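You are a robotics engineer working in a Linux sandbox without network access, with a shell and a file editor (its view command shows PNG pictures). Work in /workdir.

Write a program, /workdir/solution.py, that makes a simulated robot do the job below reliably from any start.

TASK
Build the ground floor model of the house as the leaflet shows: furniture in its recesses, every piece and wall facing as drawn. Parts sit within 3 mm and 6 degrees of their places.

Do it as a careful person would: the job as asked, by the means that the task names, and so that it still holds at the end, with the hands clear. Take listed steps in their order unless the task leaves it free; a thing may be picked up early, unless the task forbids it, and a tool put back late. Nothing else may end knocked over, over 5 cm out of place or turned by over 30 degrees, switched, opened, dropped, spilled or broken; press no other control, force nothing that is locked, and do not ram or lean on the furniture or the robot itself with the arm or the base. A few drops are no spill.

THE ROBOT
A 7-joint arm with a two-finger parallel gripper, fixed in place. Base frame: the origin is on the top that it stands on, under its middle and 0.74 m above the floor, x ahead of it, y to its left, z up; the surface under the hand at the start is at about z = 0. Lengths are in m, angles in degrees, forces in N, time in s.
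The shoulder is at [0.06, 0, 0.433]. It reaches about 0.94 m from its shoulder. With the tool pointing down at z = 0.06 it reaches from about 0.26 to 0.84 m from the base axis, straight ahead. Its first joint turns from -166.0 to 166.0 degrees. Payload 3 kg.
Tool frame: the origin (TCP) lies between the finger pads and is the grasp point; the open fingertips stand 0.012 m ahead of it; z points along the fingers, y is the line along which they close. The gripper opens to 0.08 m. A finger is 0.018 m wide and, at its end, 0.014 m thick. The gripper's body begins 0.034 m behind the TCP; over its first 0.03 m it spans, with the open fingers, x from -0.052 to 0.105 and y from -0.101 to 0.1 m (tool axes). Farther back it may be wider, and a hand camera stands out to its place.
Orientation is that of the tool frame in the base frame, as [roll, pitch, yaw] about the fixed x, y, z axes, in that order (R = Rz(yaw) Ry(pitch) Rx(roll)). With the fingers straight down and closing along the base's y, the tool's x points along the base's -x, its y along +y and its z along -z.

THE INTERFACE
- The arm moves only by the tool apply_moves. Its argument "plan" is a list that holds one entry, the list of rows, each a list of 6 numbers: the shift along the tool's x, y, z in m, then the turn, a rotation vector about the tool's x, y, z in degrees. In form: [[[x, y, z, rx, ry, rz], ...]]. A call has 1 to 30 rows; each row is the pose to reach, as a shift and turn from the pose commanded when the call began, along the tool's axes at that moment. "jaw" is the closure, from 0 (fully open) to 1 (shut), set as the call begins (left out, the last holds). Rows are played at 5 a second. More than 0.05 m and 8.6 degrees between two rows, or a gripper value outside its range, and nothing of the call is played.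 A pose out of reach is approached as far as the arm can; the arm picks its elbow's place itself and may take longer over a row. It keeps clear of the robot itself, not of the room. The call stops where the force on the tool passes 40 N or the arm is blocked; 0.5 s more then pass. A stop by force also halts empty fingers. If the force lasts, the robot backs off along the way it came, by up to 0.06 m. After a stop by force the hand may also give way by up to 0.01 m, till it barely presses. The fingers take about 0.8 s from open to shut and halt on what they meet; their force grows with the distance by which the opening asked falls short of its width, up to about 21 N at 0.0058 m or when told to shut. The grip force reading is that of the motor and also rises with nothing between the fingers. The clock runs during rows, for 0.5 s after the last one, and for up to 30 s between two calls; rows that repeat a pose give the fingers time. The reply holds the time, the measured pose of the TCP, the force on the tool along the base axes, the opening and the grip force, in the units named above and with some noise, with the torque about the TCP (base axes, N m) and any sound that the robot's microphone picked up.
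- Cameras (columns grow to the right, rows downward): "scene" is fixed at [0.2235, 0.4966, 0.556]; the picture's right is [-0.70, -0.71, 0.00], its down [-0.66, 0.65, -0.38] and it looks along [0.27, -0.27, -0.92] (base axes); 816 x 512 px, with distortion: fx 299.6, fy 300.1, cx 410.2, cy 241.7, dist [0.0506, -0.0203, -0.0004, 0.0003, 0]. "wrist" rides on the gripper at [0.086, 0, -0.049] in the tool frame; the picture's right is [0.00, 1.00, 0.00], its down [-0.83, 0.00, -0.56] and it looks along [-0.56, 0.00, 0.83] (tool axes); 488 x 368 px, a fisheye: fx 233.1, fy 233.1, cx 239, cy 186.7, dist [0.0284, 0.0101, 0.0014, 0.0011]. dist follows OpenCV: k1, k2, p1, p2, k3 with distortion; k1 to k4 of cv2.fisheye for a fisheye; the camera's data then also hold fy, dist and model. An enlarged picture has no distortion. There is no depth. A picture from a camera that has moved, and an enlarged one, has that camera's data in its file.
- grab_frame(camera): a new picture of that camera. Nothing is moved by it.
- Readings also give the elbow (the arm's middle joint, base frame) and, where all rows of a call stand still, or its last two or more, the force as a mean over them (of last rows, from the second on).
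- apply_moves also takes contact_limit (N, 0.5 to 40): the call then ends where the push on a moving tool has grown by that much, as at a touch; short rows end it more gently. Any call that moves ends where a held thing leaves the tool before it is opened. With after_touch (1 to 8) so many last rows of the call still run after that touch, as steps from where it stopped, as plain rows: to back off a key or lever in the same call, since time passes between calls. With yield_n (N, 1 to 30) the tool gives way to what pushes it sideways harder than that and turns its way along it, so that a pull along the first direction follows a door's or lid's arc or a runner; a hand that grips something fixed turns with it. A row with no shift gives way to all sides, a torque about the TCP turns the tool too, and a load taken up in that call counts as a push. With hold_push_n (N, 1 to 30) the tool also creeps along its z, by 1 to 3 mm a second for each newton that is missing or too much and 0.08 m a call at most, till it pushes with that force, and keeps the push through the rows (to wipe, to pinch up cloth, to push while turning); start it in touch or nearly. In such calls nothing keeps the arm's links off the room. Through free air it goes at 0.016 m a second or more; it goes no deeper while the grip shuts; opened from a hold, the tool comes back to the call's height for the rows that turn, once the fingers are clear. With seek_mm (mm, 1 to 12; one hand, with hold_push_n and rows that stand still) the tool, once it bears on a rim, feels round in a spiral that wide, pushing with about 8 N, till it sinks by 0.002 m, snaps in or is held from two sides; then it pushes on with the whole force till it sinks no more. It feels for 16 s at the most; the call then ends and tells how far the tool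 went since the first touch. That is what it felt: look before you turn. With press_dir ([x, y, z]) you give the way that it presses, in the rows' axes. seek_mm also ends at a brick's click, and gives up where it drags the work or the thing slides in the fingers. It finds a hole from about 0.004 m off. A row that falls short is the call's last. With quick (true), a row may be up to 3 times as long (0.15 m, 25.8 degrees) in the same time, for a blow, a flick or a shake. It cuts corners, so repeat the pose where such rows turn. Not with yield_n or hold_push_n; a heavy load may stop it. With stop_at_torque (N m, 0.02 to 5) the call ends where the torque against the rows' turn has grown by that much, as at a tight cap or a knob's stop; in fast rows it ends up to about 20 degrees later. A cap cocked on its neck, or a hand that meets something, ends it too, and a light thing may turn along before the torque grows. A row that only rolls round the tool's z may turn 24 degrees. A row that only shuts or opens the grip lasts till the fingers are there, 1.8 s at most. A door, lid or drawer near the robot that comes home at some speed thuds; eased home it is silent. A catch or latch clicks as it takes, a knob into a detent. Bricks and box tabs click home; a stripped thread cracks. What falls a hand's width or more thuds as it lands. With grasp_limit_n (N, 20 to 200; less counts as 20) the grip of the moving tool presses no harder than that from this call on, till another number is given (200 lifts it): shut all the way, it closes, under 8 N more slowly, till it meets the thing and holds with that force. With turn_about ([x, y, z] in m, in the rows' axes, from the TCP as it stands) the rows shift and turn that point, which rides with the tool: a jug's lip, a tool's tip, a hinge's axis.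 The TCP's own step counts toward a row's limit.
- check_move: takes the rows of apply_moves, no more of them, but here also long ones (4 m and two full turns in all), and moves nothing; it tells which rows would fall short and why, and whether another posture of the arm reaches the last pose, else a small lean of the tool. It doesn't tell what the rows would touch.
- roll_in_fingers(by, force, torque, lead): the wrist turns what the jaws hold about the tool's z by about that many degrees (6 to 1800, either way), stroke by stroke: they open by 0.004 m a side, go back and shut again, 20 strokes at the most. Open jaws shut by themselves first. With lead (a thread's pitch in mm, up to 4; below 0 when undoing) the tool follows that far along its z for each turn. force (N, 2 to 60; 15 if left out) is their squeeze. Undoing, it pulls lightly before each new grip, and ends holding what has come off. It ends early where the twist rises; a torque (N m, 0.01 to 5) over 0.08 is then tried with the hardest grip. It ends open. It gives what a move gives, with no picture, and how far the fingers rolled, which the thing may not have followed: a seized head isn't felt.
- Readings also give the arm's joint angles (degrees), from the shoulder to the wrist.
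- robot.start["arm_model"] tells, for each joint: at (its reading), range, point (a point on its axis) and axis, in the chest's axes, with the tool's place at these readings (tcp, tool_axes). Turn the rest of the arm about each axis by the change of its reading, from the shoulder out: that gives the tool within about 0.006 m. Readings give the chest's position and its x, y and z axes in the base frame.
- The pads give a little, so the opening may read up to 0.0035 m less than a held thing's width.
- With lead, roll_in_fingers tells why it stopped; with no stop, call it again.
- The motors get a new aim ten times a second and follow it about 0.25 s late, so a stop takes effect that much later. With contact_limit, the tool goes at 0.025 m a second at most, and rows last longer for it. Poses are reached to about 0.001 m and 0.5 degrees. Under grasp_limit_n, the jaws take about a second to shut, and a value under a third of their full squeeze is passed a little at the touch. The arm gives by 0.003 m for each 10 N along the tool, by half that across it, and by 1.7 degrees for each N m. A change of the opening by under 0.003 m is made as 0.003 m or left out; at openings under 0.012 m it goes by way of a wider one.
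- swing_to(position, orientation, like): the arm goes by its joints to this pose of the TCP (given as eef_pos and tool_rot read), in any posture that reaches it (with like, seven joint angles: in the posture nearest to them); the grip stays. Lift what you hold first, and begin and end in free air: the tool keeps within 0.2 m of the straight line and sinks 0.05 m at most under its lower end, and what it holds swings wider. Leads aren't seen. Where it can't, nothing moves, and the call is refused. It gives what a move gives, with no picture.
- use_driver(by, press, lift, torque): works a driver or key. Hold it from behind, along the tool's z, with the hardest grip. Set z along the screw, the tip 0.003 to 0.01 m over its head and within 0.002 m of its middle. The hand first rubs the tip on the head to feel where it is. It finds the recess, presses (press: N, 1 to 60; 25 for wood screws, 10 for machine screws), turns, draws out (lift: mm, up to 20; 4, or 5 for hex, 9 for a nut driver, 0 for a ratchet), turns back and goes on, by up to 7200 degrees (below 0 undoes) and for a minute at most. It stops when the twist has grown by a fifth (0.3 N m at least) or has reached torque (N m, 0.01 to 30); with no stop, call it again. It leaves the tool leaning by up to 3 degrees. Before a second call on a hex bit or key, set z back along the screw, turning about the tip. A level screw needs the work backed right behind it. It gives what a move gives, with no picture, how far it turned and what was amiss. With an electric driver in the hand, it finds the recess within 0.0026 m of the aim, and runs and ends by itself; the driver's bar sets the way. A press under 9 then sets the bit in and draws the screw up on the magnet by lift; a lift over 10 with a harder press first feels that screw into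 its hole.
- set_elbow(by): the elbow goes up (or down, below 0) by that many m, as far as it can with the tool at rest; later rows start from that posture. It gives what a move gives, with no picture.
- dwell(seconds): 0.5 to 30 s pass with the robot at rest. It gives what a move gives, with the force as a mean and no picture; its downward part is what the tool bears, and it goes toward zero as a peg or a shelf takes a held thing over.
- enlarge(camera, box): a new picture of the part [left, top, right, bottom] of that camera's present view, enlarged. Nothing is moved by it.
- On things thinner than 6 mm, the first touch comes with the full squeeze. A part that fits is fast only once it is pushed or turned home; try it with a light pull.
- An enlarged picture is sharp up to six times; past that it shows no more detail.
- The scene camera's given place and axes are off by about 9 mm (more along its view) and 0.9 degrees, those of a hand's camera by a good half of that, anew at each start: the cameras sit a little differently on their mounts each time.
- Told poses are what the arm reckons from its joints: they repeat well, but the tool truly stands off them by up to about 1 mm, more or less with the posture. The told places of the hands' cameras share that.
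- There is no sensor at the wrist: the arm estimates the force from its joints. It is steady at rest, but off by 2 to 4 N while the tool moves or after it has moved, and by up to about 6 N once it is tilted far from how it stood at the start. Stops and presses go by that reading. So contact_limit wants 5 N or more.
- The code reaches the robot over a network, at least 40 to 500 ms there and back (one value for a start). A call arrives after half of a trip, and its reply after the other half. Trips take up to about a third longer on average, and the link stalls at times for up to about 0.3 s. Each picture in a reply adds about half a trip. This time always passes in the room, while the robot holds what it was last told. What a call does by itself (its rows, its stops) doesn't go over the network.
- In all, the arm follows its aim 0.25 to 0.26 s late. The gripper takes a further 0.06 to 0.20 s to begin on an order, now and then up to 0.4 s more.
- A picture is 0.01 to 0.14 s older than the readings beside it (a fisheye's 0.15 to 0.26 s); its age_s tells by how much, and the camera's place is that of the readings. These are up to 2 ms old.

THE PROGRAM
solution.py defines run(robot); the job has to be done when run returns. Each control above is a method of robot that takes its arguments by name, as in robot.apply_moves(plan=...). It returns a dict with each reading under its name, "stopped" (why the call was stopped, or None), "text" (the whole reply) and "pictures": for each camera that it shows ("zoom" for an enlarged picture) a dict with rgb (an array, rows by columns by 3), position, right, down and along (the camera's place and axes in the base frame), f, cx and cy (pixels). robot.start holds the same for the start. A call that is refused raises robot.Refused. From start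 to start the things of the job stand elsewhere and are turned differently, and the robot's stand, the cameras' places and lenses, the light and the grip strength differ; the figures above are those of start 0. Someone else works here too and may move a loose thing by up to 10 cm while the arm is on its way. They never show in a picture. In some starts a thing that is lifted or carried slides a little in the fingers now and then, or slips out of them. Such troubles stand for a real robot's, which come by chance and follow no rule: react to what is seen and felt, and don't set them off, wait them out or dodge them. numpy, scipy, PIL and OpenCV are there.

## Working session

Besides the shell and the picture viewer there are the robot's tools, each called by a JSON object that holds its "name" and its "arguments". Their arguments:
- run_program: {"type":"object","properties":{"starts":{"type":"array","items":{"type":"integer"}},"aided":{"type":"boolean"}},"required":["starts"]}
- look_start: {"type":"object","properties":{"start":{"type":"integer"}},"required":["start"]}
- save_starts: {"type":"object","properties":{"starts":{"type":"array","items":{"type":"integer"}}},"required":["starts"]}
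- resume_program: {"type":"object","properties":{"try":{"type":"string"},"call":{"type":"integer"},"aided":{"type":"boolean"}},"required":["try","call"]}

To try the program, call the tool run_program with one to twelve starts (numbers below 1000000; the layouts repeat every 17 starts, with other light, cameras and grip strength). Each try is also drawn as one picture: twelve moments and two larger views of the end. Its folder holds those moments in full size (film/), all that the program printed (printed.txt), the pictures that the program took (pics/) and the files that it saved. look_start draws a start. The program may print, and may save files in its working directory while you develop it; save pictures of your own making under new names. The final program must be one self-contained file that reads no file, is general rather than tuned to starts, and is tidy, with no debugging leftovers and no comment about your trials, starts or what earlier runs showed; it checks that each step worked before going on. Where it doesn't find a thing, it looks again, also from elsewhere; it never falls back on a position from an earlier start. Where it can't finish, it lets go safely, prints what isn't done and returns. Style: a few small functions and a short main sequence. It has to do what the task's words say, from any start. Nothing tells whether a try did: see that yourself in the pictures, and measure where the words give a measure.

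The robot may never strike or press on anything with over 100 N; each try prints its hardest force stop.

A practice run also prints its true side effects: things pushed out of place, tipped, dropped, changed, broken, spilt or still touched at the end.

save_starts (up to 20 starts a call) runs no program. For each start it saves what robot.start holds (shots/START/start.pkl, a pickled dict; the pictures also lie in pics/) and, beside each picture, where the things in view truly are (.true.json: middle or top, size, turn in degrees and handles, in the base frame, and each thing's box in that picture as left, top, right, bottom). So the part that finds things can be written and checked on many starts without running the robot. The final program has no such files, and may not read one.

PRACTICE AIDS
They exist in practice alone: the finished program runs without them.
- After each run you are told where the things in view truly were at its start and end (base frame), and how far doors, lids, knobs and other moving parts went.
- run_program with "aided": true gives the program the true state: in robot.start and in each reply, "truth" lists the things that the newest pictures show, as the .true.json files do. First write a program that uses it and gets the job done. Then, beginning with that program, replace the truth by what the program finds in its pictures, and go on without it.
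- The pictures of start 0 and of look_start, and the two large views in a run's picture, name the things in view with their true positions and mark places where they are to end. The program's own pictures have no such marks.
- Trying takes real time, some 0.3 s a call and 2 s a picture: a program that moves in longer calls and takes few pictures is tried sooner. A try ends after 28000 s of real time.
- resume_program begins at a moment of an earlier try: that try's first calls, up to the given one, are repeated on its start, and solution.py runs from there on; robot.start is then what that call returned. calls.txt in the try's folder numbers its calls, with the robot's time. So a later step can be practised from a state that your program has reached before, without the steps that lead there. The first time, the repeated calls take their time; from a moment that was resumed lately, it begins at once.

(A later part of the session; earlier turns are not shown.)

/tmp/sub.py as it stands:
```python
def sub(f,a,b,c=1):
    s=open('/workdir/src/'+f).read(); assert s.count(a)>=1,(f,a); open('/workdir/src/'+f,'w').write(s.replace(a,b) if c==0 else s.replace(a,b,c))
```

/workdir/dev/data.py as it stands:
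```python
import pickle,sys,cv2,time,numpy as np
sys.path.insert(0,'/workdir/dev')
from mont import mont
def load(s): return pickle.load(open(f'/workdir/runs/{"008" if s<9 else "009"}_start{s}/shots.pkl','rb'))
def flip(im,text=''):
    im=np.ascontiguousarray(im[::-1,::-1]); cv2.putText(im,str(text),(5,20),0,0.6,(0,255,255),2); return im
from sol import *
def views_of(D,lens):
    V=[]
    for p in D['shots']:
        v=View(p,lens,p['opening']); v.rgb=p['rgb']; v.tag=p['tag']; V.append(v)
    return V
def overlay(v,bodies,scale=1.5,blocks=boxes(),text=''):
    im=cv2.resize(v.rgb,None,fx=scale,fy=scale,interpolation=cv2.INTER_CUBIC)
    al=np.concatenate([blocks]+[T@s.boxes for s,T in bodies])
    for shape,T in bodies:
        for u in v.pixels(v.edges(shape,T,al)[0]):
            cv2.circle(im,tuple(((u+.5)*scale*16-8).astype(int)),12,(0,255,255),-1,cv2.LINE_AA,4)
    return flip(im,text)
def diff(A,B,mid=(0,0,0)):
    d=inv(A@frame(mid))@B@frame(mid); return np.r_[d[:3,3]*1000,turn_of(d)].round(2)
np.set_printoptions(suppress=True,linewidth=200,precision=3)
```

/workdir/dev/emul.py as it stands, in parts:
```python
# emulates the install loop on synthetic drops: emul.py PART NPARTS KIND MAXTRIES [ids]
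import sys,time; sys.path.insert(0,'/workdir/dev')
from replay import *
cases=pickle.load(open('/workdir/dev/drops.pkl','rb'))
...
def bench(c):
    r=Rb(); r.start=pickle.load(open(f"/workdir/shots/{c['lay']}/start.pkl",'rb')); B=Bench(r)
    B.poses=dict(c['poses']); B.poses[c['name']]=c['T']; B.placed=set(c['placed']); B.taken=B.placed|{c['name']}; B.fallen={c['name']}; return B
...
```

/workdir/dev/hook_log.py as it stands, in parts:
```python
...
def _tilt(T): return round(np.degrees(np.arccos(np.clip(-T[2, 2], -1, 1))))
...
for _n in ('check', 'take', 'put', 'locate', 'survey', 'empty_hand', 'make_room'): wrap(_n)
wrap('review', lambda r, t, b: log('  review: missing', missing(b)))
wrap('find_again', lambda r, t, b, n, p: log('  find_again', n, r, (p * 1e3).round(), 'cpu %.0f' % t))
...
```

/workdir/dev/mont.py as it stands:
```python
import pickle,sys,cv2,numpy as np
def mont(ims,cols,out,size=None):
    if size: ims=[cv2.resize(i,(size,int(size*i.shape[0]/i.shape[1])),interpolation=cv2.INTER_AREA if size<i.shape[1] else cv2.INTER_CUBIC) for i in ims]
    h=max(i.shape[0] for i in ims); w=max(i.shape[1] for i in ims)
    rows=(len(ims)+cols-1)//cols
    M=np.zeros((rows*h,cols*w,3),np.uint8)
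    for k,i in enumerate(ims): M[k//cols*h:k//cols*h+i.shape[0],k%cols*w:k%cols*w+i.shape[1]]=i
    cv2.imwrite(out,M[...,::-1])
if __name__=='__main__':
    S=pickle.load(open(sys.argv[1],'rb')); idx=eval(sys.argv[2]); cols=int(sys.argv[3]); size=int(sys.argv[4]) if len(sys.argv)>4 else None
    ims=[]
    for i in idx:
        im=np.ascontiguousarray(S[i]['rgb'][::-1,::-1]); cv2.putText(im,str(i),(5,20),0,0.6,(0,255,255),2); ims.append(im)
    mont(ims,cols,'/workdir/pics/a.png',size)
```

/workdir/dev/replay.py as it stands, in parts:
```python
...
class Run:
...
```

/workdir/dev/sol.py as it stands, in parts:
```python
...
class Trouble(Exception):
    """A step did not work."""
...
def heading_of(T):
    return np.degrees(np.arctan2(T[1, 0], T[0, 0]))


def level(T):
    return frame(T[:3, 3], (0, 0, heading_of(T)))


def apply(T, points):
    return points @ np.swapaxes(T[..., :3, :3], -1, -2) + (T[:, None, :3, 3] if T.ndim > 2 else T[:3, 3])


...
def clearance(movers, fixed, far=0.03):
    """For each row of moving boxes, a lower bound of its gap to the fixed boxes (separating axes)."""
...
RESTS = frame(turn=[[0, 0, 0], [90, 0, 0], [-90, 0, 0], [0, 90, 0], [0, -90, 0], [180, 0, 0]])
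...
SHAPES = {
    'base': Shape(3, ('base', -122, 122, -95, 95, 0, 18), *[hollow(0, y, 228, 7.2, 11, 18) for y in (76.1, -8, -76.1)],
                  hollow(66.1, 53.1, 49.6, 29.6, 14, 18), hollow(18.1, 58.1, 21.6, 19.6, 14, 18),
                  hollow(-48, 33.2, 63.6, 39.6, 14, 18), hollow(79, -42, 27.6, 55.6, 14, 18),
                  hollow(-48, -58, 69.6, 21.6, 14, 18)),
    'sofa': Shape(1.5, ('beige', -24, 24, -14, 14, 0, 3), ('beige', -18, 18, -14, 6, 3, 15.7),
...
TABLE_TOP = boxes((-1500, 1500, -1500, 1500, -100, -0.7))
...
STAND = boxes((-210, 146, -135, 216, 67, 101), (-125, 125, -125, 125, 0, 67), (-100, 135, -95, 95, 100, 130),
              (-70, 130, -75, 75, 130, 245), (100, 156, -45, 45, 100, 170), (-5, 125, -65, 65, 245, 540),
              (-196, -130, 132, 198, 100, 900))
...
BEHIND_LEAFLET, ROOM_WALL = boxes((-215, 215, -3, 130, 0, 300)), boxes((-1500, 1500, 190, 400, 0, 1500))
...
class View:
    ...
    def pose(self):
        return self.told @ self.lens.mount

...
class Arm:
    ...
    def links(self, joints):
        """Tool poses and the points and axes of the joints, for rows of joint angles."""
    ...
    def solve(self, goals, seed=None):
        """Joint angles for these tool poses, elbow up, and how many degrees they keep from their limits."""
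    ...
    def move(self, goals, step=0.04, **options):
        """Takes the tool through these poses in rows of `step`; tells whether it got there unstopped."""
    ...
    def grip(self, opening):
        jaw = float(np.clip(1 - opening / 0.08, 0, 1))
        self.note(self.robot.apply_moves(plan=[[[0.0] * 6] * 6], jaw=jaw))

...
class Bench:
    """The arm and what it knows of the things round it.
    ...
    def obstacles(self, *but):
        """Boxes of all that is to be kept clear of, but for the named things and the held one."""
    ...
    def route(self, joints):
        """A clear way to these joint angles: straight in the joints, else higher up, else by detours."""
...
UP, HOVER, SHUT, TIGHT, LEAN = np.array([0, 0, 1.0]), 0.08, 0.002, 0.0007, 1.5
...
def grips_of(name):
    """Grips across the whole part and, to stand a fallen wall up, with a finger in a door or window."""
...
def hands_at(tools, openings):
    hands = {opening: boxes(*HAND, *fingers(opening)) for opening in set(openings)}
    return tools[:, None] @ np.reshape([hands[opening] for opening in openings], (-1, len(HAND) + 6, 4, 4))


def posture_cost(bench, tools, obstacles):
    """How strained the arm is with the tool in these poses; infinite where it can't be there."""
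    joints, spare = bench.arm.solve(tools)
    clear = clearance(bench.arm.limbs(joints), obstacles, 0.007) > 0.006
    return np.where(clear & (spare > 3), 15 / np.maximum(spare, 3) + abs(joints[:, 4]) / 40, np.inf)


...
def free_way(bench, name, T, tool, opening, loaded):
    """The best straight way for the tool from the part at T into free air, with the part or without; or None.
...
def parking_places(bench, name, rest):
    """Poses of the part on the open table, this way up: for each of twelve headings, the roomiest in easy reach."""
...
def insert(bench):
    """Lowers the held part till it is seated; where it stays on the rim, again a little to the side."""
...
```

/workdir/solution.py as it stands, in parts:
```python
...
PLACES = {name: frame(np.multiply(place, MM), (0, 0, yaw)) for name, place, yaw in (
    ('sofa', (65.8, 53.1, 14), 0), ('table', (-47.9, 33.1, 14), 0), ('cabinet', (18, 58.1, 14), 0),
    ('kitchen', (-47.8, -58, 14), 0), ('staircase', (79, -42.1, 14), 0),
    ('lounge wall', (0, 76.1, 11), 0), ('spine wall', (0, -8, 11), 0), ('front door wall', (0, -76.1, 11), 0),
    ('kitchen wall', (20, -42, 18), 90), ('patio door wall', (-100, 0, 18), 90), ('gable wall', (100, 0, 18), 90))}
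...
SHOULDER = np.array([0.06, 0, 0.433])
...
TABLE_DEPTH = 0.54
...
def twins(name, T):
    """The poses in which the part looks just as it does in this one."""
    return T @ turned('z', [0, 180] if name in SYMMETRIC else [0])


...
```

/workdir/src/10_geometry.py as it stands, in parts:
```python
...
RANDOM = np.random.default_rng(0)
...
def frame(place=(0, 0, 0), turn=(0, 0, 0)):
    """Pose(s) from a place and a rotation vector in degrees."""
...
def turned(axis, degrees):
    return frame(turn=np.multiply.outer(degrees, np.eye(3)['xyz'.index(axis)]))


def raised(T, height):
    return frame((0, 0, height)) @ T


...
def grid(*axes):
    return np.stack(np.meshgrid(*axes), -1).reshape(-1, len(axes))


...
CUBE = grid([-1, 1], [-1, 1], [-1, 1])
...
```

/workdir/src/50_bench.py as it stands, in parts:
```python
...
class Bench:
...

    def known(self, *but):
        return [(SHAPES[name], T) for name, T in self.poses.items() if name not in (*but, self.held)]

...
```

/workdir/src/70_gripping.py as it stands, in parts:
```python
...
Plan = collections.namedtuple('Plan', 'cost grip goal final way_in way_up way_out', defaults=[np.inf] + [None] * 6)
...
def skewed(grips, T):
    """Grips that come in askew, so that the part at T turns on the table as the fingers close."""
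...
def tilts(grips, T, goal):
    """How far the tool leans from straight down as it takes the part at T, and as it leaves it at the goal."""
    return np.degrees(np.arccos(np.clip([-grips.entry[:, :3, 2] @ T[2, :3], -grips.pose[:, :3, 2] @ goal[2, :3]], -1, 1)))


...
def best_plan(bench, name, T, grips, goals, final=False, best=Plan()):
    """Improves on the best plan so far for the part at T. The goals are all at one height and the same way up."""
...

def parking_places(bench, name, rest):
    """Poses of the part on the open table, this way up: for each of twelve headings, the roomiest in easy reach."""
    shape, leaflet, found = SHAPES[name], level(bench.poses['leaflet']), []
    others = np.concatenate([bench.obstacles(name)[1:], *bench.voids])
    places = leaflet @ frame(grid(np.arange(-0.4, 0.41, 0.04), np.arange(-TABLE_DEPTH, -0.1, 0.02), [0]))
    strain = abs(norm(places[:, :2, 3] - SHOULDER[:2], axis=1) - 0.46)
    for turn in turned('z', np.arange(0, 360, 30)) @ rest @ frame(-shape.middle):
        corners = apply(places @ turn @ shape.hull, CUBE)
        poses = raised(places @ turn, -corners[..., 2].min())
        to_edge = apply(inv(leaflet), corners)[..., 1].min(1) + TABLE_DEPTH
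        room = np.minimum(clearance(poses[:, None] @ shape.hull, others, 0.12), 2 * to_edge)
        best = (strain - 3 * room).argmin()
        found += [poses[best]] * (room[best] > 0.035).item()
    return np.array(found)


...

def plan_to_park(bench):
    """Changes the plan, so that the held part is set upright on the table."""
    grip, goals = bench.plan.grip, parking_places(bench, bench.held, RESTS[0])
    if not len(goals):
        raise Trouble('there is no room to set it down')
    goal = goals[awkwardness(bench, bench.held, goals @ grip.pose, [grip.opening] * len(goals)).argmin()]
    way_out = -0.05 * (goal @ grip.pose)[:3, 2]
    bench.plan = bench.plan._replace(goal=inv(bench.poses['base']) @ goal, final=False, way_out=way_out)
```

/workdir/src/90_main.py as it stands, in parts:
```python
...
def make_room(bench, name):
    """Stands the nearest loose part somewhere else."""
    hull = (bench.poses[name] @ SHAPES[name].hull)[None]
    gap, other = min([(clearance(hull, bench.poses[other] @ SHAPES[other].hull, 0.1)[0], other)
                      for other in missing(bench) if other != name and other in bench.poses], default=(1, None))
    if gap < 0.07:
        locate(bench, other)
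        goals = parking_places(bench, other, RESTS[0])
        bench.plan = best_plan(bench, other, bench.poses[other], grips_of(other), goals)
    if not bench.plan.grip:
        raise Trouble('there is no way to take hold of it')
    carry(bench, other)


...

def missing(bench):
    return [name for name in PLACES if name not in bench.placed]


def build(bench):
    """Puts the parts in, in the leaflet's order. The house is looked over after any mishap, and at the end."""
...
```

```bash
cd /workdir && export OMP_NUM_THREADS=1 OPENBLAS_NUM_THREADS=1; mkdir -p /tmp/base && cp dev/sol.py dev/emul.py dev/replay.py dev/data.py /tmp/base/ && sed -i "s#/workdir/dev')#/tmp/base')#" /tmp/base/emul.py /tmp/base/replay.py /tmp/base/data.py && grep -n "sys.path" /tmp/base/*.py && python3 - <<'E' > /tmp/ids.txt
import pickle
c=pickle.load(open('/workdir/dev/drops.pkl','rb')); w=[i for i,x in enumerate(c) if 'wall' in x['name']]
print(','.join(str(i) for i in w if i not in w[::3]))
E
(nohup python3 /tmp/base/emul.py 0 1 ids 1 $(cat /tmp/ids.txt) > /tmp/screen.txt 2>&1 &)
cat > /tmp/why5.py <<'E'
import sys; sys.path.insert(0,'/workdir/dev')
from emul import *
def tilt(T): return np.round(np.degrees(np.arccos(np.clip(-T[...,2,2],-1,1))))
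for i in [int(x) for x in sys.argv[1].split(',')]:
    c=cases[i]; B=bench(c); name=c['name']; grips,T,shape=grips_of(name),B.poses[name],SHAPES[name]
    print(i,name,'in base',(apply(inv(B.poses['base'])@T,shape.middle)*1e3).round(),'at',(apply(T,shape.middle)*1e3).round(),'up',T[2,:3].round(2))
    obs={'table':TABLE_TOP,'stand':STAND}
    for n,P in B.poses.items():
        if n=='leaflet': obs[n]=np.r_[P@BEHIND_LEAFLET,level(P)@ROOM_WALL]
        elif n!=name: obs[n]=P@(SHAPES[n].hull if n=='base' or 'wall' in n else SHAPES[n].boxes)
    t=tilt(T@grips.entry); b=np.nonzero(t<70)[0]
    gs=np.concatenate([clearance(hands_at(grips.entry[c],grips.opening[c]+.003),shape.boxes,.004) for c in np.array_split(b,len(b)//400+1)]); b=b[gs>TIGHT]
    g=np.concatenate([clearance(hands_at(T@grips.entry[c],grips.opening[c]),B.obstacles(name),.006) for c in np.array_split(b,len(b)//400+1)])
    print(' clear',(g>TIGHT).sum(), (g>0).sum(), (g>-.002).sum())
    seen=set()
    for k in np.argsort(-g)[:3000]:
        j=b[k]; key=(round(grips.width[j]*1e3))
        if key in seen or g[k]<-.004: continue
        seen.add(key)
        H=hands_at((T@grips.entry[j])[None],[grips.opening[j]])
        print('  gap %.1f'%(g[k]*1e3),'tilt',t[j],'w%.0f a%.0f'%(grips.width[j]*1e3,grips.area[j]*1e6),(grips.pose[j,:3,3]*1e3).round(),grips.pose[j,:3,2].round(2),{n:float(round(clearance(H,o,.006)[0]*1e3,1)) for n,o in obs.items() if clearance(H,o,.006)[0]<.004},
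          'post %.1f'%posture_cost(B,(T@grips.entry[j])[None],B.obstacles(name))[0],[free_way(B,name,T,T@grips.entry[j],grips.opening[j],l) is not None for l in (False,True)])
    print('  goals',[len(parking_places(B,name,r)) for r in RESTS[:3]])
E
python3 /tmp/why5.py 323,5,300,140
```

```text
/tmp/base/data.py:2:sys.path.insert(0,'/tmp/base')
/tmp/base/emul.py:2:import sys,time; sys.path.insert(0,'/tmp/base')
/tmp/base/replay.py:1:import sys,re,glob; sys.path.insert(0,'/tmp/base')
323 lounge wall in base [  8. 123.  42.] at [355. 304.  42.] up [-0.06  0.61 -0.79]
 clear 5371 5661 5974
  gap 6.0 tilt 44.0 w6 a360 [-84.   0.  13.] [0.5  0.   0.87] {} post inf [False, False]
  goals [8, 6, 6]
5 lounge wall in base [ 86. 175.  12.] at [255. 338.  12.] up [-0.   -0.95  0.3 ]
 clear 0 20 105
  gap 0.2 tilt 18.0 w63 a20 [-108.  -14.   32.] [ 0.  1. -0.] {} post inf [True, True]
  goals [6, 2, 2]
300 lounge wall in base [33. 75. 51.] at [259. 323.  51.] up [ 0.03 -0.34 -0.94]
 clear 6814 7157 8061
  gap 6.0 tilt 24.0 w6 a156 [114.   0.   8.] [-0.26  0.    0.97] {} post 1.3 [True, True]
  gap 6.0 tilt 32.0 w27 a48 [100. -11.  44.] [-0.    0.79  0.61] {} post inf [False, False]
  goals [2, 0, 0]
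140 gable wall in base [155. -17.  14.] at [546. 441.  15.] up [ 0.07  0.98 -0.19]
 clear 0 0 0
  goals [12, 8, 8]
```

```bash
cd /workdir && grep -n -A32 "^def clearance" src/10_geometry.py; grep -n "RESTS\b" src/10_geometry.py; cat /tmp/screen.txt | grep -c .; grep -c "|\?x " /tmp/screen.txt
```

```text
112:def clearance(movers, fixed, far=0.03):
113-    """For each row of moving boxes, a lower bound of its gap to the fixed boxes (separating axes)."""
114-    half = norm(fixed[:, :3, :3], axis=1)
115-    inside = np.einsum('fij,nkfi->nkfj', fixed[:, :3, :3] / half[:, None], movers[:, :, None, :3, 3] - fixed[:, :3, 3])
116-    rough = norm(np.maximum(abs(inside) - half, 0), axis=3) - norm(movers[..., :3, :3], axis=(2, 3))[..., None]
117-    n, k, f = np.nonzero(rough < far)
118-    A, B = np.swapaxes(movers[n, k], 1, 2)[..., :3], np.swapaxes(fixed[f], 1, 2)[..., :3]
119-    crossed = np.cross(A[:, :3, None], B[:, None, :3]).reshape(-1, 9, 3) + 1e-11
120-    axes = np.concatenate([A[:, :3], B[:, :3], crossed], 1)
121-    axes /= norm(axes, axis=2, keepdims=True)
122-    spans = abs(axes @ np.swapaxes(np.concatenate([A[:, 3:] - B[:, 3:], A[:, :3], B[:, :3]], 1), 1, 2))
123-    gaps = np.full(len(movers), far)
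124-    np.minimum.at(gaps, n, (spans[..., 0] - spans[..., 1:].sum(2)).max(1))
125-    return gaps
126-
127-
128-@in_batches(500)
129-def hidden(points, eye, blocks):
130-    """Which points lie behind these boxes, seen from the eye."""
131-    back = inv(blocks)
132-    start = back[:, :3, :3] @ eye + back[:, :3, 3]
133-    pace = 1 / (back[:, :3, :3] @ (points - eye).T + 1e-9)
134-    middle, half = -start[..., None] * pace, abs(pace)
135-    enter, leave = (middle - half).max(1), (middle + half).min(1)
136-    return ((enter < leave - 1e-6) & (leave > 0) & (enter < 1 - 0.4 * MM / norm(points - eye, axis=1))).any(0)
137-
138-
139-def carve(box, hole):
140-    """What is left of a span (3 x 2) without the hole, as spans."""
141-    box, rest = box.copy(), []
142-    if (np.minimum(box[:, 1], hole[:, 1]) <= np.maximum(box[:, 0], hole[:, 0])).any():
143-        return [box]
144-    for axis in (2, 1, 0):
233:RESTS = frame(turn=[[0, 0, 0], [90, 0, 0], [-90, 0, 0], [0, 90, 0], [0, -90, 0], [180, 0, 0]])
8
0
```

```bash
cd /workdir && export OMP_NUM_THREADS=1 OPENBLAS_NUM_THREADS=1; cat > /tmp/why6.py <<'E'
import sys; sys.path.insert(0,'/workdir/dev')
from emul import *
c=cases[5]; B=bench(c); name=c['name']; grips,T,shape=grips_of(name),B.poses[name],SHAPES[name]
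j=np.nonzero((norm(grips.pose[:,:3,3]*1e3-[-108,-14,31.5],axis=1)<1)&(norm(grips.pose[:,:3,2]-[0,1,0],axis=1)<.02))[0]
O=B.obstacles(name)
for k in j:
    H=hands_at((T@grips.entry[k])[None],[grips.opening[k]])
    print(clearance(H,O,.006),[(i,round(clearance(H,O[i:i+1],.006)[0]*1e3,1)) for i in range(len(O)) if clearance(H,O[i:i+1],.006)[0]<.005], posture_cost(B,(T@grips.entry[k])[None],O),B.arm.solve((T@grips.entry[k])[None]))
c=cases[300]; B=bench(c); name=c['name']
print({n:((P[:3,3]*1e3).round(),round(heading_of(P))) for n,P in B.poses.items() if n not in B.placed})
E
python3 /tmp/why6.py
```

```text
[0.] [(0, np.float64(0.2))] [1.787] (array([[ 23.954,  39.642,  24.015, 154.272,  41.072,  -1.289, -76.483]]), array([19.728]))
[-0.001] [(0, np.float64(-0.8))] [1.775] (array([[ 23.819,  39.903,  24.058, 154.243,  40.64 ,  -1.512, -76.185]]), array([19.757]))
[0.] [(0, np.float64(0.2))] [inf] (array([[  23.947,   39.644,   23.996,  154.257,   41.186,   -1.262, -256.621]]), array([-47.621]))
[-0.001] [(0, np.float64(-0.8))] [inf] (array([[  23.809,   39.905,   24.041,  154.228,   40.747,   -1.486, -256.318]]), array([-47.318]))
{'base': (array([287., 400.,  -0.]), -176), 'leaflet': (array([476., 464.,   5.]), -90), 'long board': (array([270., 707.,   1.]), -61), 'patio door wall': (array([ 36., 425.,   0.]), -150), 'gable wall': (array([ 56., 545.,   0.]), 0), 'cross board': (array([295., 144.,   1.]), -90), 'lounge wall': (array([260., 334.,  81.]), 176), 'kitchen wall': (array([ 32., 319.,   3.]), 60)}
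```

```bash
cd /workdir && export OMP_NUM_THREADS=1 OPENBLAS_NUM_THREADS=1; python3 - <<'E'
import sys; sys.path.insert(0,'/tmp')
from sub import sub
sub('70_gripping.py','''    return np.degrees(np.arccos(np.clip([-grips.entry[:, :3, 2] @ T[2, :3], -grips.pose[:, :3, 2] @ goal[2, :3]], -1, 1)))
''','''    down = -grips.entry[:, :3, 2] @ T[2, :3], -grips.pose[:, :3, 2] @ goal[2, :3]
    return np.degrees(np.arccos(np.clip(down, -1, 1)))
''')
s=open('src/70_gripping.py').read()
a=s.index('def parking_places'); b=s.index('def plan_to_park')
s=s[:a]+'''def parking_places(bench, name, rest, reach=0.46, space=0.12):
    """Poses of the part on the open table, this way up: for each of twelve headings, a roomy one at about this reach.

    The more tries it takes, the more the choice is varied.
    """
    shape, leaflet, found = SHAPES[name], level(bench.poses['leaflet']), []
    others = np.concatenate([bench.obstacles(name)[1:], *bench.voids])
    places = leaflet @ frame(grid(np.arange(-0.4, 0.41, 0.04), np.arange(-TABLE_DEPTH, -0.1, 0.02), [0]))
    strain = abs(norm(places[:, :2, 3] - SHOULDER[:2], axis=1) - reach)
    variety = 0.03 * max(bench.tries[part] for part in bench.missing())
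    for turn in turned('z', np.arange(0, 360, 30)) @ rest @ frame(-shape.middle):
        corners = apply(places @ turn @ shape.hull, CUBE)
        poses = raised(places @ turn, -corners[..., 2].min())
        to_edge = apply(inv(leaflet), corners)[..., 1].min(1) + TABLE_DEPTH
        room = np.minimum(clearance(poses[:, None] @ shape.hull, others, space), 2 * to_edge)
        best = (strain - 3 * room + (room < 0.035) + RANDOM.uniform(0, variety, len(room))).argmin()
        found += [poses[best]] * (room[best] >= 0.035).item()
    return np.reshape(found, (-1, 4, 4))


def plan_to_free(bench, name, sides):
    """For a part that has fallen badly: any way onto the open table, where it may tip over; the fingertips may touch."""
    best, T = Plan(), raised(bench.poses[name], 0.0015)
    for rest in (*sides, *turned('x', [150, -150])):
        goals = raised(parking_places(bench, name, rest), 0.005)
        best = best if best.grip else best_plan(bench, name, T, grips_of(name), goals)
    return best


def plan_for(bench, name):
    """How to bring the part to its place in the house, or else to a spot from where it gets on better."""
    grips, T, upright = grips_of(name), bench.poses[name], parking_places(bench, name, RESTS[0])
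    places, sides = twins(name, bench.poses['base'] @ PLACES[name]), RESTS[1:5]
    if 'wall' in name:
        places, sides = places[:1], sides[:2]
    best = best_plan(bench, name, T, grips, places, True)
    for rest, onward in (RESTS[0], (places, True, Plan(best.cost - 7))), *[(side, (upright,)) for side in sides]:
        goals = [goal for goal in parking_places(bench, name, rest) if best_plan(bench, name, goal, grips, *onward).grip]
        for choice in (grips,) if 'wall' in name else (grips, skewed(grips, T)):
            best = best_plan(bench, name, T, choice, goals, False, best)
        if best.grip:
            return best
    return plan_to_free(bench, name, sides) if name in bench.fallen else best


'''+s[b:]
open('src/70_gripping.py','w').write(s)
sub('50_bench.py','''    def known(self, *but):
''','''    def missing(self):
        return [name for name in PLACES if name not in self.placed]

    def known(self, *but):
''')
sub('90_main.py','''def missing(bench):
    return [name for name in PLACES if name not in bench.placed]


''','')
sub('90_main.py','missing(bench)','bench.missing()',0)
sub('90_main.py','''"""Stands the nearest loose part somewhere else."""''','''"""Stands the nearest loose part far aside."""''')
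sub('90_main.py','goals = parking_places(bench, other, RESTS[0])','goals = parking_places(bench, other, RESTS[0], 0.7, 0.05)')
E
sed -i 's/missing(b))/b.missing())/' dev/hook_log.py; grep -n "def raised" -A4 src/10_geometry.py; ./build; awk 'length>120' solution.py
python3 - <<'E'
import sys; sys.path.insert(0,'/workdir/dev')
from replay import *
cases=pickle.load(open('/workdir/dev/drops.pkl','rb'))[:338]
for run,k,name in (('038_start3',116,'gable wall'),('038_start15',102,'kitchen wall')):
    B=Run(run).bench(k); cases.append(dict(lay=int(run.split('start')[1])%17,name=name,T=B.poses[name],poses=B.poses,placed=B.placed,s=0))
pickle.dump(cases,open('/workdir/dev/drops.pkl','wb'))
E
timeout 560 python3 dev/emul.py 0 1 ids 6 338,339,323,5; grep " x " /tmp/screen.txt; grep -c . /tmp/screen.txt
```

```text
52:def raised(T, height):
53-    return frame((0, 0, height)) @ T
54-
55-
56-def turn_of(T):
    """For a part that has fallen badly: any way onto the open table, where it may tip over; the fingertips may touch."""
        goals = [goal for goal in parking_places(bench, name, rest) if best_plan(bench, name, goal, grips, *onward).grip]
338 ok   L3 gable wa s0.0 z14 flat 6/30 w43|flat 0/0 w56|up 52/38 w43|F 0/0 w6 30s
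339 ok   L15 kitchen  s0.0 z17 gable:up 0/0 w6|patio:up 0/0 w6|flat 7/0 w35|flat 0/0 w56|up 52/38 w35|F 0/0 w6 103s
323 ok   L16 lounge w s1.0 z42 flat 39/31 w6|flat 30/30 w27|up 52/38 w27|F 8/7 w6 28s
5 ok   L0 lounge w s0.6 z12 flat 18/0 w63|up 52/38 w27|F 22/23 w6 15s
8
```

```bash
cd /workdir && cat /tmp/screen.txt | cut -c1-200; ps aux | grep emul | head -3; python3 - <<'E'
import sys; sys.path.insert(0,'/tmp')
from sub import sub
sub('70_gripping.py','''"""For a part that has fallen badly: any way onto the open table, where it may tip over; the fingertips may touch."""''','''"""For a part that fell badly: any way onto the open table, where it may tip over. The fingertips may touch."""''')
sub('70_gripping.py','''        goals = [goal for goal in parking_places(bench, name, rest) if best_plan(bench, name, goal, grips, *onward).grip]
''','''        goals = [goal for goal in parking_places(bench, name, rest)
                 if best_plan(bench, name, goal, grips, *onward).grip]
''')
E
./build; awk 'length>120' solution.py
```

```text
Traceback (most recent call last):
  File "/tmp/base/emul.py", line 3, in <module>
    from replay import *
  File "/tmp/base/replay.py", line 2, in <module>
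    from data import *
  File "/tmp/base/data.py", line 3, in <module>
    from mont import mont
ModuleNotFoundError: No module named 'mont'
agent    13657  0.0  0.0   4320  2652 ?        S    15:35   0:00 grep emul
```

```bash
cd /workdir && export OMP_NUM_THREADS=1 OPENBLAS_NUM_THREADS=1
python3 dev/emul.py 0 2 ids 5 $(cat /tmp/ids.txt) > /tmp/e0.txt 2>&1 &
python3 dev/emul.py 1 2 ids 5 $(cat /tmp/ids.txt) > /tmp/e1.txt 2>&1; wait
python3 dev/emul.py 0 2 furn 5 1 > /tmp/f0.txt 2>&1 &
python3 dev/emul.py 1 2 furn 5 1 > /tmp/f1.txt 2>&1; wait
cat /tmp/e[01].txt | grep -c ok; cat /tmp/f[01].txt | grep -c ok;  cat /tmp/[ef][01].txt | grep "FAIL\|x|\|:\|Error"
```

```text
Still running in the background as job /tmp/bash_jobs.1000/6bb24b66ac2b (pid 13678).
```

```bash
cat /tmp/bash_jobs.1000/6bb24b66ac2b/stdout /tmp/bash_jobs.1000/6bb24b66ac2b/stderr; cat /tmp/f[01].txt | awk '{print}' | cut -c1-110 | shuf -n 14 --random-source=/tmp/ids.txt
```

```text
170
80
22 FAIL L0 gable wa s1.0 z13 x|x|x|x|x 43s
251 FAIL L11 gable wa s0.0 z21 x|x|x|x|x 43s
252 ok   L12 sofa s0.0 z14 up 30/60 w48|F 0/0 w48 4s
168 ok   L8 cabinet s0.2 z23 up 31/52 w13|F 0/0 w13 4s
273 ok   L14 table s0.1 z25 flat 14/23 w62|up 67/22 w56|F 0/0 w30 17s
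44 ok   L2 table s0.1 z38 flat 7/0 w38|up 60/30 w30|F 0/0 w56 28s
121 ok   L6 table s0.5 z15 F 0/0 w30 1s
213 ok   L10 staircas s0.0 z18 flat 10/37 w26|up 15/75 w26|F 0/0 w26 15s
86 ok   L4 sofa s0.5 z21 flat 13/53 w48|up 15/75 w48|F 0/0 w48 13s
253 ok   L12 table s0.3 z33 flat 61/30 w29|F 60/30 w56 16s
232 ok   L11 kitchen s1.0 z34 F 0/0 w68 1s
124 ok   L6 staircas s0.4 z18 flat 1/45 w26|up 15/75 w26|F 0/0 w26 17s
296 ok   L15 table s0.7 z46 up 73/30 w30|F 0/0 w30 6s
26 ok   L1 kitchen s0.8 z28 up 22/68 w68|F 0/0 w68 9s
209 ok   L10 sofa s1.0 z31 up 28/68 w48|F 0/0 w48 4s
69 ok   L3 kitchen s0.0 z20 up 15/75 w68|F 0/0 w68 5s
```

```bash
cd /workdir && export OMP_NUM_THREADS=1 OPENBLAS_NUM_THREADS=1; sed -i "s/obs={'table':/obs={'TOP':/; s/g\[k\]<-.004/g[k]<-.012/" /tmp/why5.py; python3 /tmp/why5.py 251,22,140; cat /tmp/e[01].txt | awk -F'|' '{print NF}' | sort | uniq -c
```

```text
251 gable wall in base [295. 139.  21.] at [779. 383.  21.] up [-0.    1.   -0.02]
 clear 1148 1478 2394
  gap 6.0 tilt 8.0 w56 a36 [90. 11. 28.] [-0.13 -0.99  0.  ] {} post inf [False, False]
  gap 6.0 tilt 46.0 w43 a24 [68. 13. 38.] [ 0.   -0.71 -0.71] {} post inf [False, True]
  goals [12, 12, 12]
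22 gable wall in base [160.  -9.  13.] at [434. 419.  13.] up [ 0.05 -0.98  0.22]
 clear 0 0 0
  gap -9.6 tilt 65.0 w56 a56 [90. -5. 28.] [-0.92  0.38 -0.  ] {'TOP': -8.7, 'base': -2.4, 'leaflet': -8.1, 'lounge wall': -9.6, 'long board': 3.3} post 3.2 [False, False]
  gap -11.6 tilt 10.0 w43 a28 [ 68. -13.  40.] [-0.    0.92 -0.38] {'base': 1.4, 'lounge wall': -11.6, 'spine wall': 0.9} post 1.4 [False, False]
  goals [12, 12, 12]
140 gable wall in base [155. -17.  14.] at [546. 441.  15.] up [ 0.07  0.98 -0.19]
 clear 0 0 0
  goals [12, 12, 12]
      3 1
     81 2
     81 3
      5 4
      2 5
```

```bash
cd /workdir && cat > dev/hook_free.py <<'E'


# ======== development hook: walls first, each dropped near the base, and the rescue moves forced
_R = np.random.default_rng(); _dropped = set()
_order = ['lounge wall', 'spine wall', 'front door wall']
Bench.missing = lambda self: [n for n in _order if n not in self.placed]
_travel = Bench.travel
def _dropping(self, goal):
    if self.held and self.held not in _dropped and self.plan.final:
        joints, spare = self.arm.solve(goal[None]); way = self.route(joints[0])
        if way is not None:
            _dropped.add(self.held); k = min(len(way), int(_R.uniform(0.4, 0.9) * len(way)) + 1)
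            self.arm.move(self.arm.links(way[:k])[0], step=0.048)
            log('  INJECT', self.held, k, len(way), (self.arm.pose[:3, 3] * 1e3).round())
            self.arm.grip(self.arm.opening + 0.02); self.arm.grip(0)
            raise Trouble('the arm was stopped on its way')
    return _travel(self, goal)
Bench.travel = _dropping
_plan_for = plan_for
def plan_for(bench, name):
    if name in bench.fallen:
        p = plan_to_free(bench, name, [] if name != 'spine wall' else RESTS[1:3])
        if p.grip:
            G = bench.poses['base'] @ p.goal
            log('  FORCED', name, 'goal up', G[2, :3].round(2), 'tilt', _tilt(bench.poses[name] @ p.grip.pose), _tilt(G @ p.grip.pose), 'w%.0f a%.0f' % (p.grip.width * 1e3, p.grip.area * 1e6), (p.grip.pose[:3, 3] * 1e3).round(), 'to', (apply(G, SHAPES[name].middle) * 1e3).round())
            return p
    return _plan_for(bench, name)
CAP = 1500
E
./build log free
```

```text
(no output)
```

{"name": "run_program", "arguments": {"starts": [3,15,8,1], "aided": true}}

```text
start 3: the program ran to its end; ended at 1343 s after 420 calls; force stops 0; side effects: none; picture: runs/039_start3/film.png
truly, at the start (base frame, m): model base middle [0.524, 0.083, 0.009], turned 49.0 degrees; front door wall middle [0.749, 0.317, 0.04], turned -126.0 degrees; spine wall middle [0.789, 0.287, 0.04], turned -126.0 degrees; lounge wall middle [0.83, 0.258, 0.04], turned -126.0 degrees; kitchen wall middle [0.31, -0.12, 0.036], turned -135.0 degrees; patio door wall middle [0.346, -0.156, 0.036], turned -135.0 degrees; gable wall middle [0.381, -0.191, 0.036], turned -135.0 degrees; model table middle [0.719, 0.412, 0.023], turned -126.0 degrees; model kitchen middle [0.608, 0.278, 0.025], turned 133.0 degrees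; model cabinet middle [0.288, 0.084, 0.029], turned -148.0 degrees; model sofa middle [0.208, 0.107, 0.017], turned -174.0 degrees; model staircase middle [0.269, -0.033, 0.034], turned -50.0 degrees; parts board middle [0.745, 0.32, 0.009], turned -126.0 degrees; leaflet middle [0.741, -0.062, 0.133], turned -132.0 degrees
truly, at the end (base frame, m): model base middle [0.524, 0.083, 0.009], turned 49.0 degrees; front door wall middle [0.581, 0.033, 0.043], turned 49.0 degrees; spine wall middle [0.529, 0.078, 0.043], turned 49.0 degrees; lounge wall middle [0.466, 0.133, 0.043], turned 49.0 degrees; kitchen wall middle [0.31, -0.12, 0.036], turned -135.0 degrees; patio door wall middle [0.346, -0.156, 0.036], turned -135.0 degrees; gable wall middle [0.381, -0.191, 0.036], turned -135.0 degrees; model table middle [0.719, 0.412, 0.023], turned -126.0 degrees; model kitchen middle [0.585, 0.266, 0.01], turned 144.0 degrees; model cabinet middle [0.288, 0.084, 0.029], turned -148.0 degrees; model sofa middle [0.208, 0.107, 0.017], turned -174.0 degrees; model staircase middle [0.269, -0.033, 0.034], turned -50.0 degrees; leaflet middle [0.741, -0.062, 0.133], turned -132.0 degrees; parts board middle [0.745, 0.32, 0.009], turned -126.0 degrees; parts board middle [0.307, -0.116, 0.009], turned -135.0 degrees
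lounge wall: the arm was stopped on its way
lounge wall: it has slipped out of the fingers
spine wall: the arm was stopped on its way
spine wall: it has slipped out of the fingers
front door wall: the arm was stopped on its way
front door wall: it has slipped out of the fingers
The ground floor is built.

start 15: the program ran to its end; ended at 1306 s after 472 calls; force stops 0; side effects: none; picture: runs/039_start15/film.png
truly, at the start (base frame, m): model base middle [0.287, 0.401, 0.009], turned -176.0 degrees; front door wall middle [0.274, 0.71, 0.04], turned -61.0 degrees; spine wall middle [0.318, 0.734, 0.04], turned -61.0 degrees; lounge wall middle [0.362, 0.758, 0.04], turned -61.0 degrees; kitchen wall middle [0.3, 0.145, 0.036], turned -90.0 degrees; patio door wall middle [0.35, 0.145, 0.036], turned -90.0 degrees; gable wall middle [0.4, 0.145, 0.036], turned -90.0 degrees; model table middle [0.175, 0.724, 0.023], turned -61.0 degrees; model kitchen middle [0.264, 0.588, 0.025], turned -174.0 degrees; model cabinet middle [0.259, 0.292, 0.02], turned -3.0 degrees; model sofa middle [0.21, 0.169, 0.025], turned -138.0 degrees; model staircase middle [0.267, 0.015, 0.032], turned 162.0 degrees; parts board middle [0.295, 0.145, 0.009], turned -90.0 degrees; leaflet middle [0.572, 0.465, 0.133], turned -90.0 degrees
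truly, at the end (base frame, m): model base middle [0.287, 0.401, 0.009], turned -176.0 degrees; front door wall middle [0.281, 0.477, 0.043], turned -176.0 degrees; spine wall middle [0.287, 0.409, 0.043], turned -176.0 degrees; lounge wall middle [0.292, 0.326, 0.043], turned -176.0 degrees; kitchen wall middle [0.3, 0.145, 0.036], turned -90.0 degrees; patio door wall middle [0.35, 0.145, 0.036], turned -90.0 degrees; gable wall middle [0.4, 0.145, 0.036], turned -90.0 degrees; model table middle [0.175, 0.724, 0.023], turned -61.0 degrees; model kitchen middle [0.263, 0.59, 0.025], turned -170.0 degrees; model cabinet middle [0.263, 0.291, 0.02], turned 2.0 degrees; model sofa middle [0.21, 0.168, 0.025], turned -138.0 degrees; model staircase middle [0.267, 0.015, 0.032], turned 162.0 degrees; leaflet middle [0.572, 0.465, 0.133], turned -90.0 degrees; parts board middle [0.269, 0.708, 0.009], turned -61.0 degrees; parts board middle [0.295, 0.144, 0.009], turned -90.0 degrees
lounge wall: the arm was stopped on its way
lounge wall: it has slipped out of the fingers
spine wall: the arm was stopped on its way
spine wall: it has slipped out of the fingers
front door wall: the arm was stopped on its way
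front door wall: it has slipped out of the fingers
The ground floor is built.

start 8: the program ran to its end; ended at 1185 s after 387 calls; force stops 0; side effects: none; picture: runs/039_start8/film.png
truly, at the start (base frame, m): model base middle [0.352, 0.224, 0.009], turned -83.0 degrees; front door wall middle [0.079, 0.257, 0.04], turned -1.0 degrees; spine wall middle [0.08, 0.307, 0.04], turned -1.0 degrees; lounge wall middle [0.081, 0.357, 0.04], turned -1.0 degrees; kitchen wall middle [0.654, 0.267, 0.036], turned -1.0 degrees; patio door wall middle [0.655, 0.317, 0.036], turned -1.0 degrees; gable wall middle [0.656, 0.367, 0.036], turned -1.0 degrees; model table middle [0.174, 0.086, 0.015], turned -57.0 degrees; model kitchen middle [0.198, 0.2, 0.025], turned 77.0 degrees; model cabinet middle [0.66, 0.199, 0.037], turned 84.0 degrees; model sofa middle [0.765, 0.156, 0.025], turned 54.0 degrees; model staircase middle [0.65, 0.093, 0.026], turned -96.0 degrees; parts board middle [0.654, 0.262, 0.009], turned -1.0 degrees
truly, at the end (base frame, m): model base middle [0.352, 0.224, 0.009], turned -83.0 degrees; front door wall middle [0.277, 0.214, 0.043], turned -83.0 degrees; spine wall middle [0.345, 0.223, 0.043], turned -83.0 degrees; lounge wall middle [0.428, 0.234, 0.043], turned -83.0 degrees; kitchen wall middle [0.654, 0.267, 0.036], turned -1.0 degrees; patio door wall middle [0.655, 0.317, 0.036], turned -1.0 degrees; gable wall middle [0.656, 0.367, 0.036], turned -1.0 degrees; model table middle [0.174, 0.086, 0.015], turned -57.0 degrees; model kitchen middle [0.198, 0.2, 0.025], turned 77.0 degrees; model cabinet middle [0.66, 0.199, 0.037], turned 84.0 degrees; model sofa middle [0.765, 0.156, 0.025], turned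 54.0 degrees; model staircase middle [0.65, 0.093, 0.026], turned -96.0 degrees; leaflet middle [0.412, 0.513, 0.133], turned 1.0 degrees; parts board middle [0.654, 0.262, 0.009], turned -1.0 degrees; parts board middle [0.079, 0.252, 0.009], turned -1.0 degrees
lounge wall: the arm was stopped on its way
lounge wall: it has slipped out of the fingers
spine wall: the arm was stopped on its way
spine wall: it has slipped out of the fingers
front door wall: the arm was stopped on its way
front door wall: it has slipped out of the fingers
The ground floor is built.

start 1: the program ran to its end; ended at 1083 s after 331 calls; force stops 0; side effects: none; picture: runs/039_start1/film.png
truly, at the start (base frame, m): model base middle [0.491, 0.097, 0.009], turned -131.0 degrees; front door wall middle [0.717, 0.326, 0.04], turned -158.0 degrees; spine wall middle [0.736, 0.28, 0.04], turned -158.0 degrees; lounge wall middle [0.754, 0.233, 0.04], turned -158.0 degrees; kitchen wall middle [0.302, -0.112, 0.036], turned -136.0 degrees; patio door wall middle [0.337, -0.148, 0.036], turned -136.0 degrees; gable wall middle [0.372, -0.184, 0.036], turned -136.0 degrees; model table middle [0.744, 0.423, 0.023], turned -158.0 degrees; model kitchen middle [0.593, 0.39, 0.025], turned 143.0 degrees; model cabinet middle [0.27, -0.091, 0.037], turned -29.0 degrees; model sofa middle [0.186, -0.046, 0.025], turned 136.0 degrees; model staircase middle [0.269, 0.001, 0.034], turned 176.0 degrees; parts board middle [0.716, 0.331, 0.009], turned -158.0 degrees
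truly, at the end (base frame, m): model base middle [0.491, 0.097, 0.009], turned -131.0 degrees; front door wall middle [0.433, 0.147, 0.043], turned -131.0 degrees; spine wall middle [0.485, 0.102, 0.043], turned -131.0 degrees; lounge wall middle [0.549, 0.048, 0.043], turned -130.0 degrees; kitchen wall middle [0.302, -0.112, 0.036], turned -136.0 degrees; patio door wall middle [0.337, -0.148, 0.036], turned -136.0 degrees; gable wall middle [0.372, -0.184, 0.036], turned -136.0 degrees; model kitchen middle [0.593, 0.39, 0.025], turned 143.0 degrees; model cabinet middle [0.27, -0.091, 0.037], turned -29.0 degrees; model sofa middle [0.186, -0.046, 0.025], turned 136.0 degrees; model staircase middle [0.269, 0.001, 0.034], turned 176.0 degrees; parts board middle [0.298, -0.109, 0.009], turned -136.0 degrees; leaflet middle [0.737, -0.066, 0.133], turned -134.0 degrees
lounge wall: the arm was stopped on its way
lounge wall: it has slipped out of the fingers
spine wall: the arm was stopped on its way
spine wall: it has slipped out of the fingers
front door wall: the arm was stopped on its way
front door wall: it has slipped out of the fingers
The ground floor is built.
```

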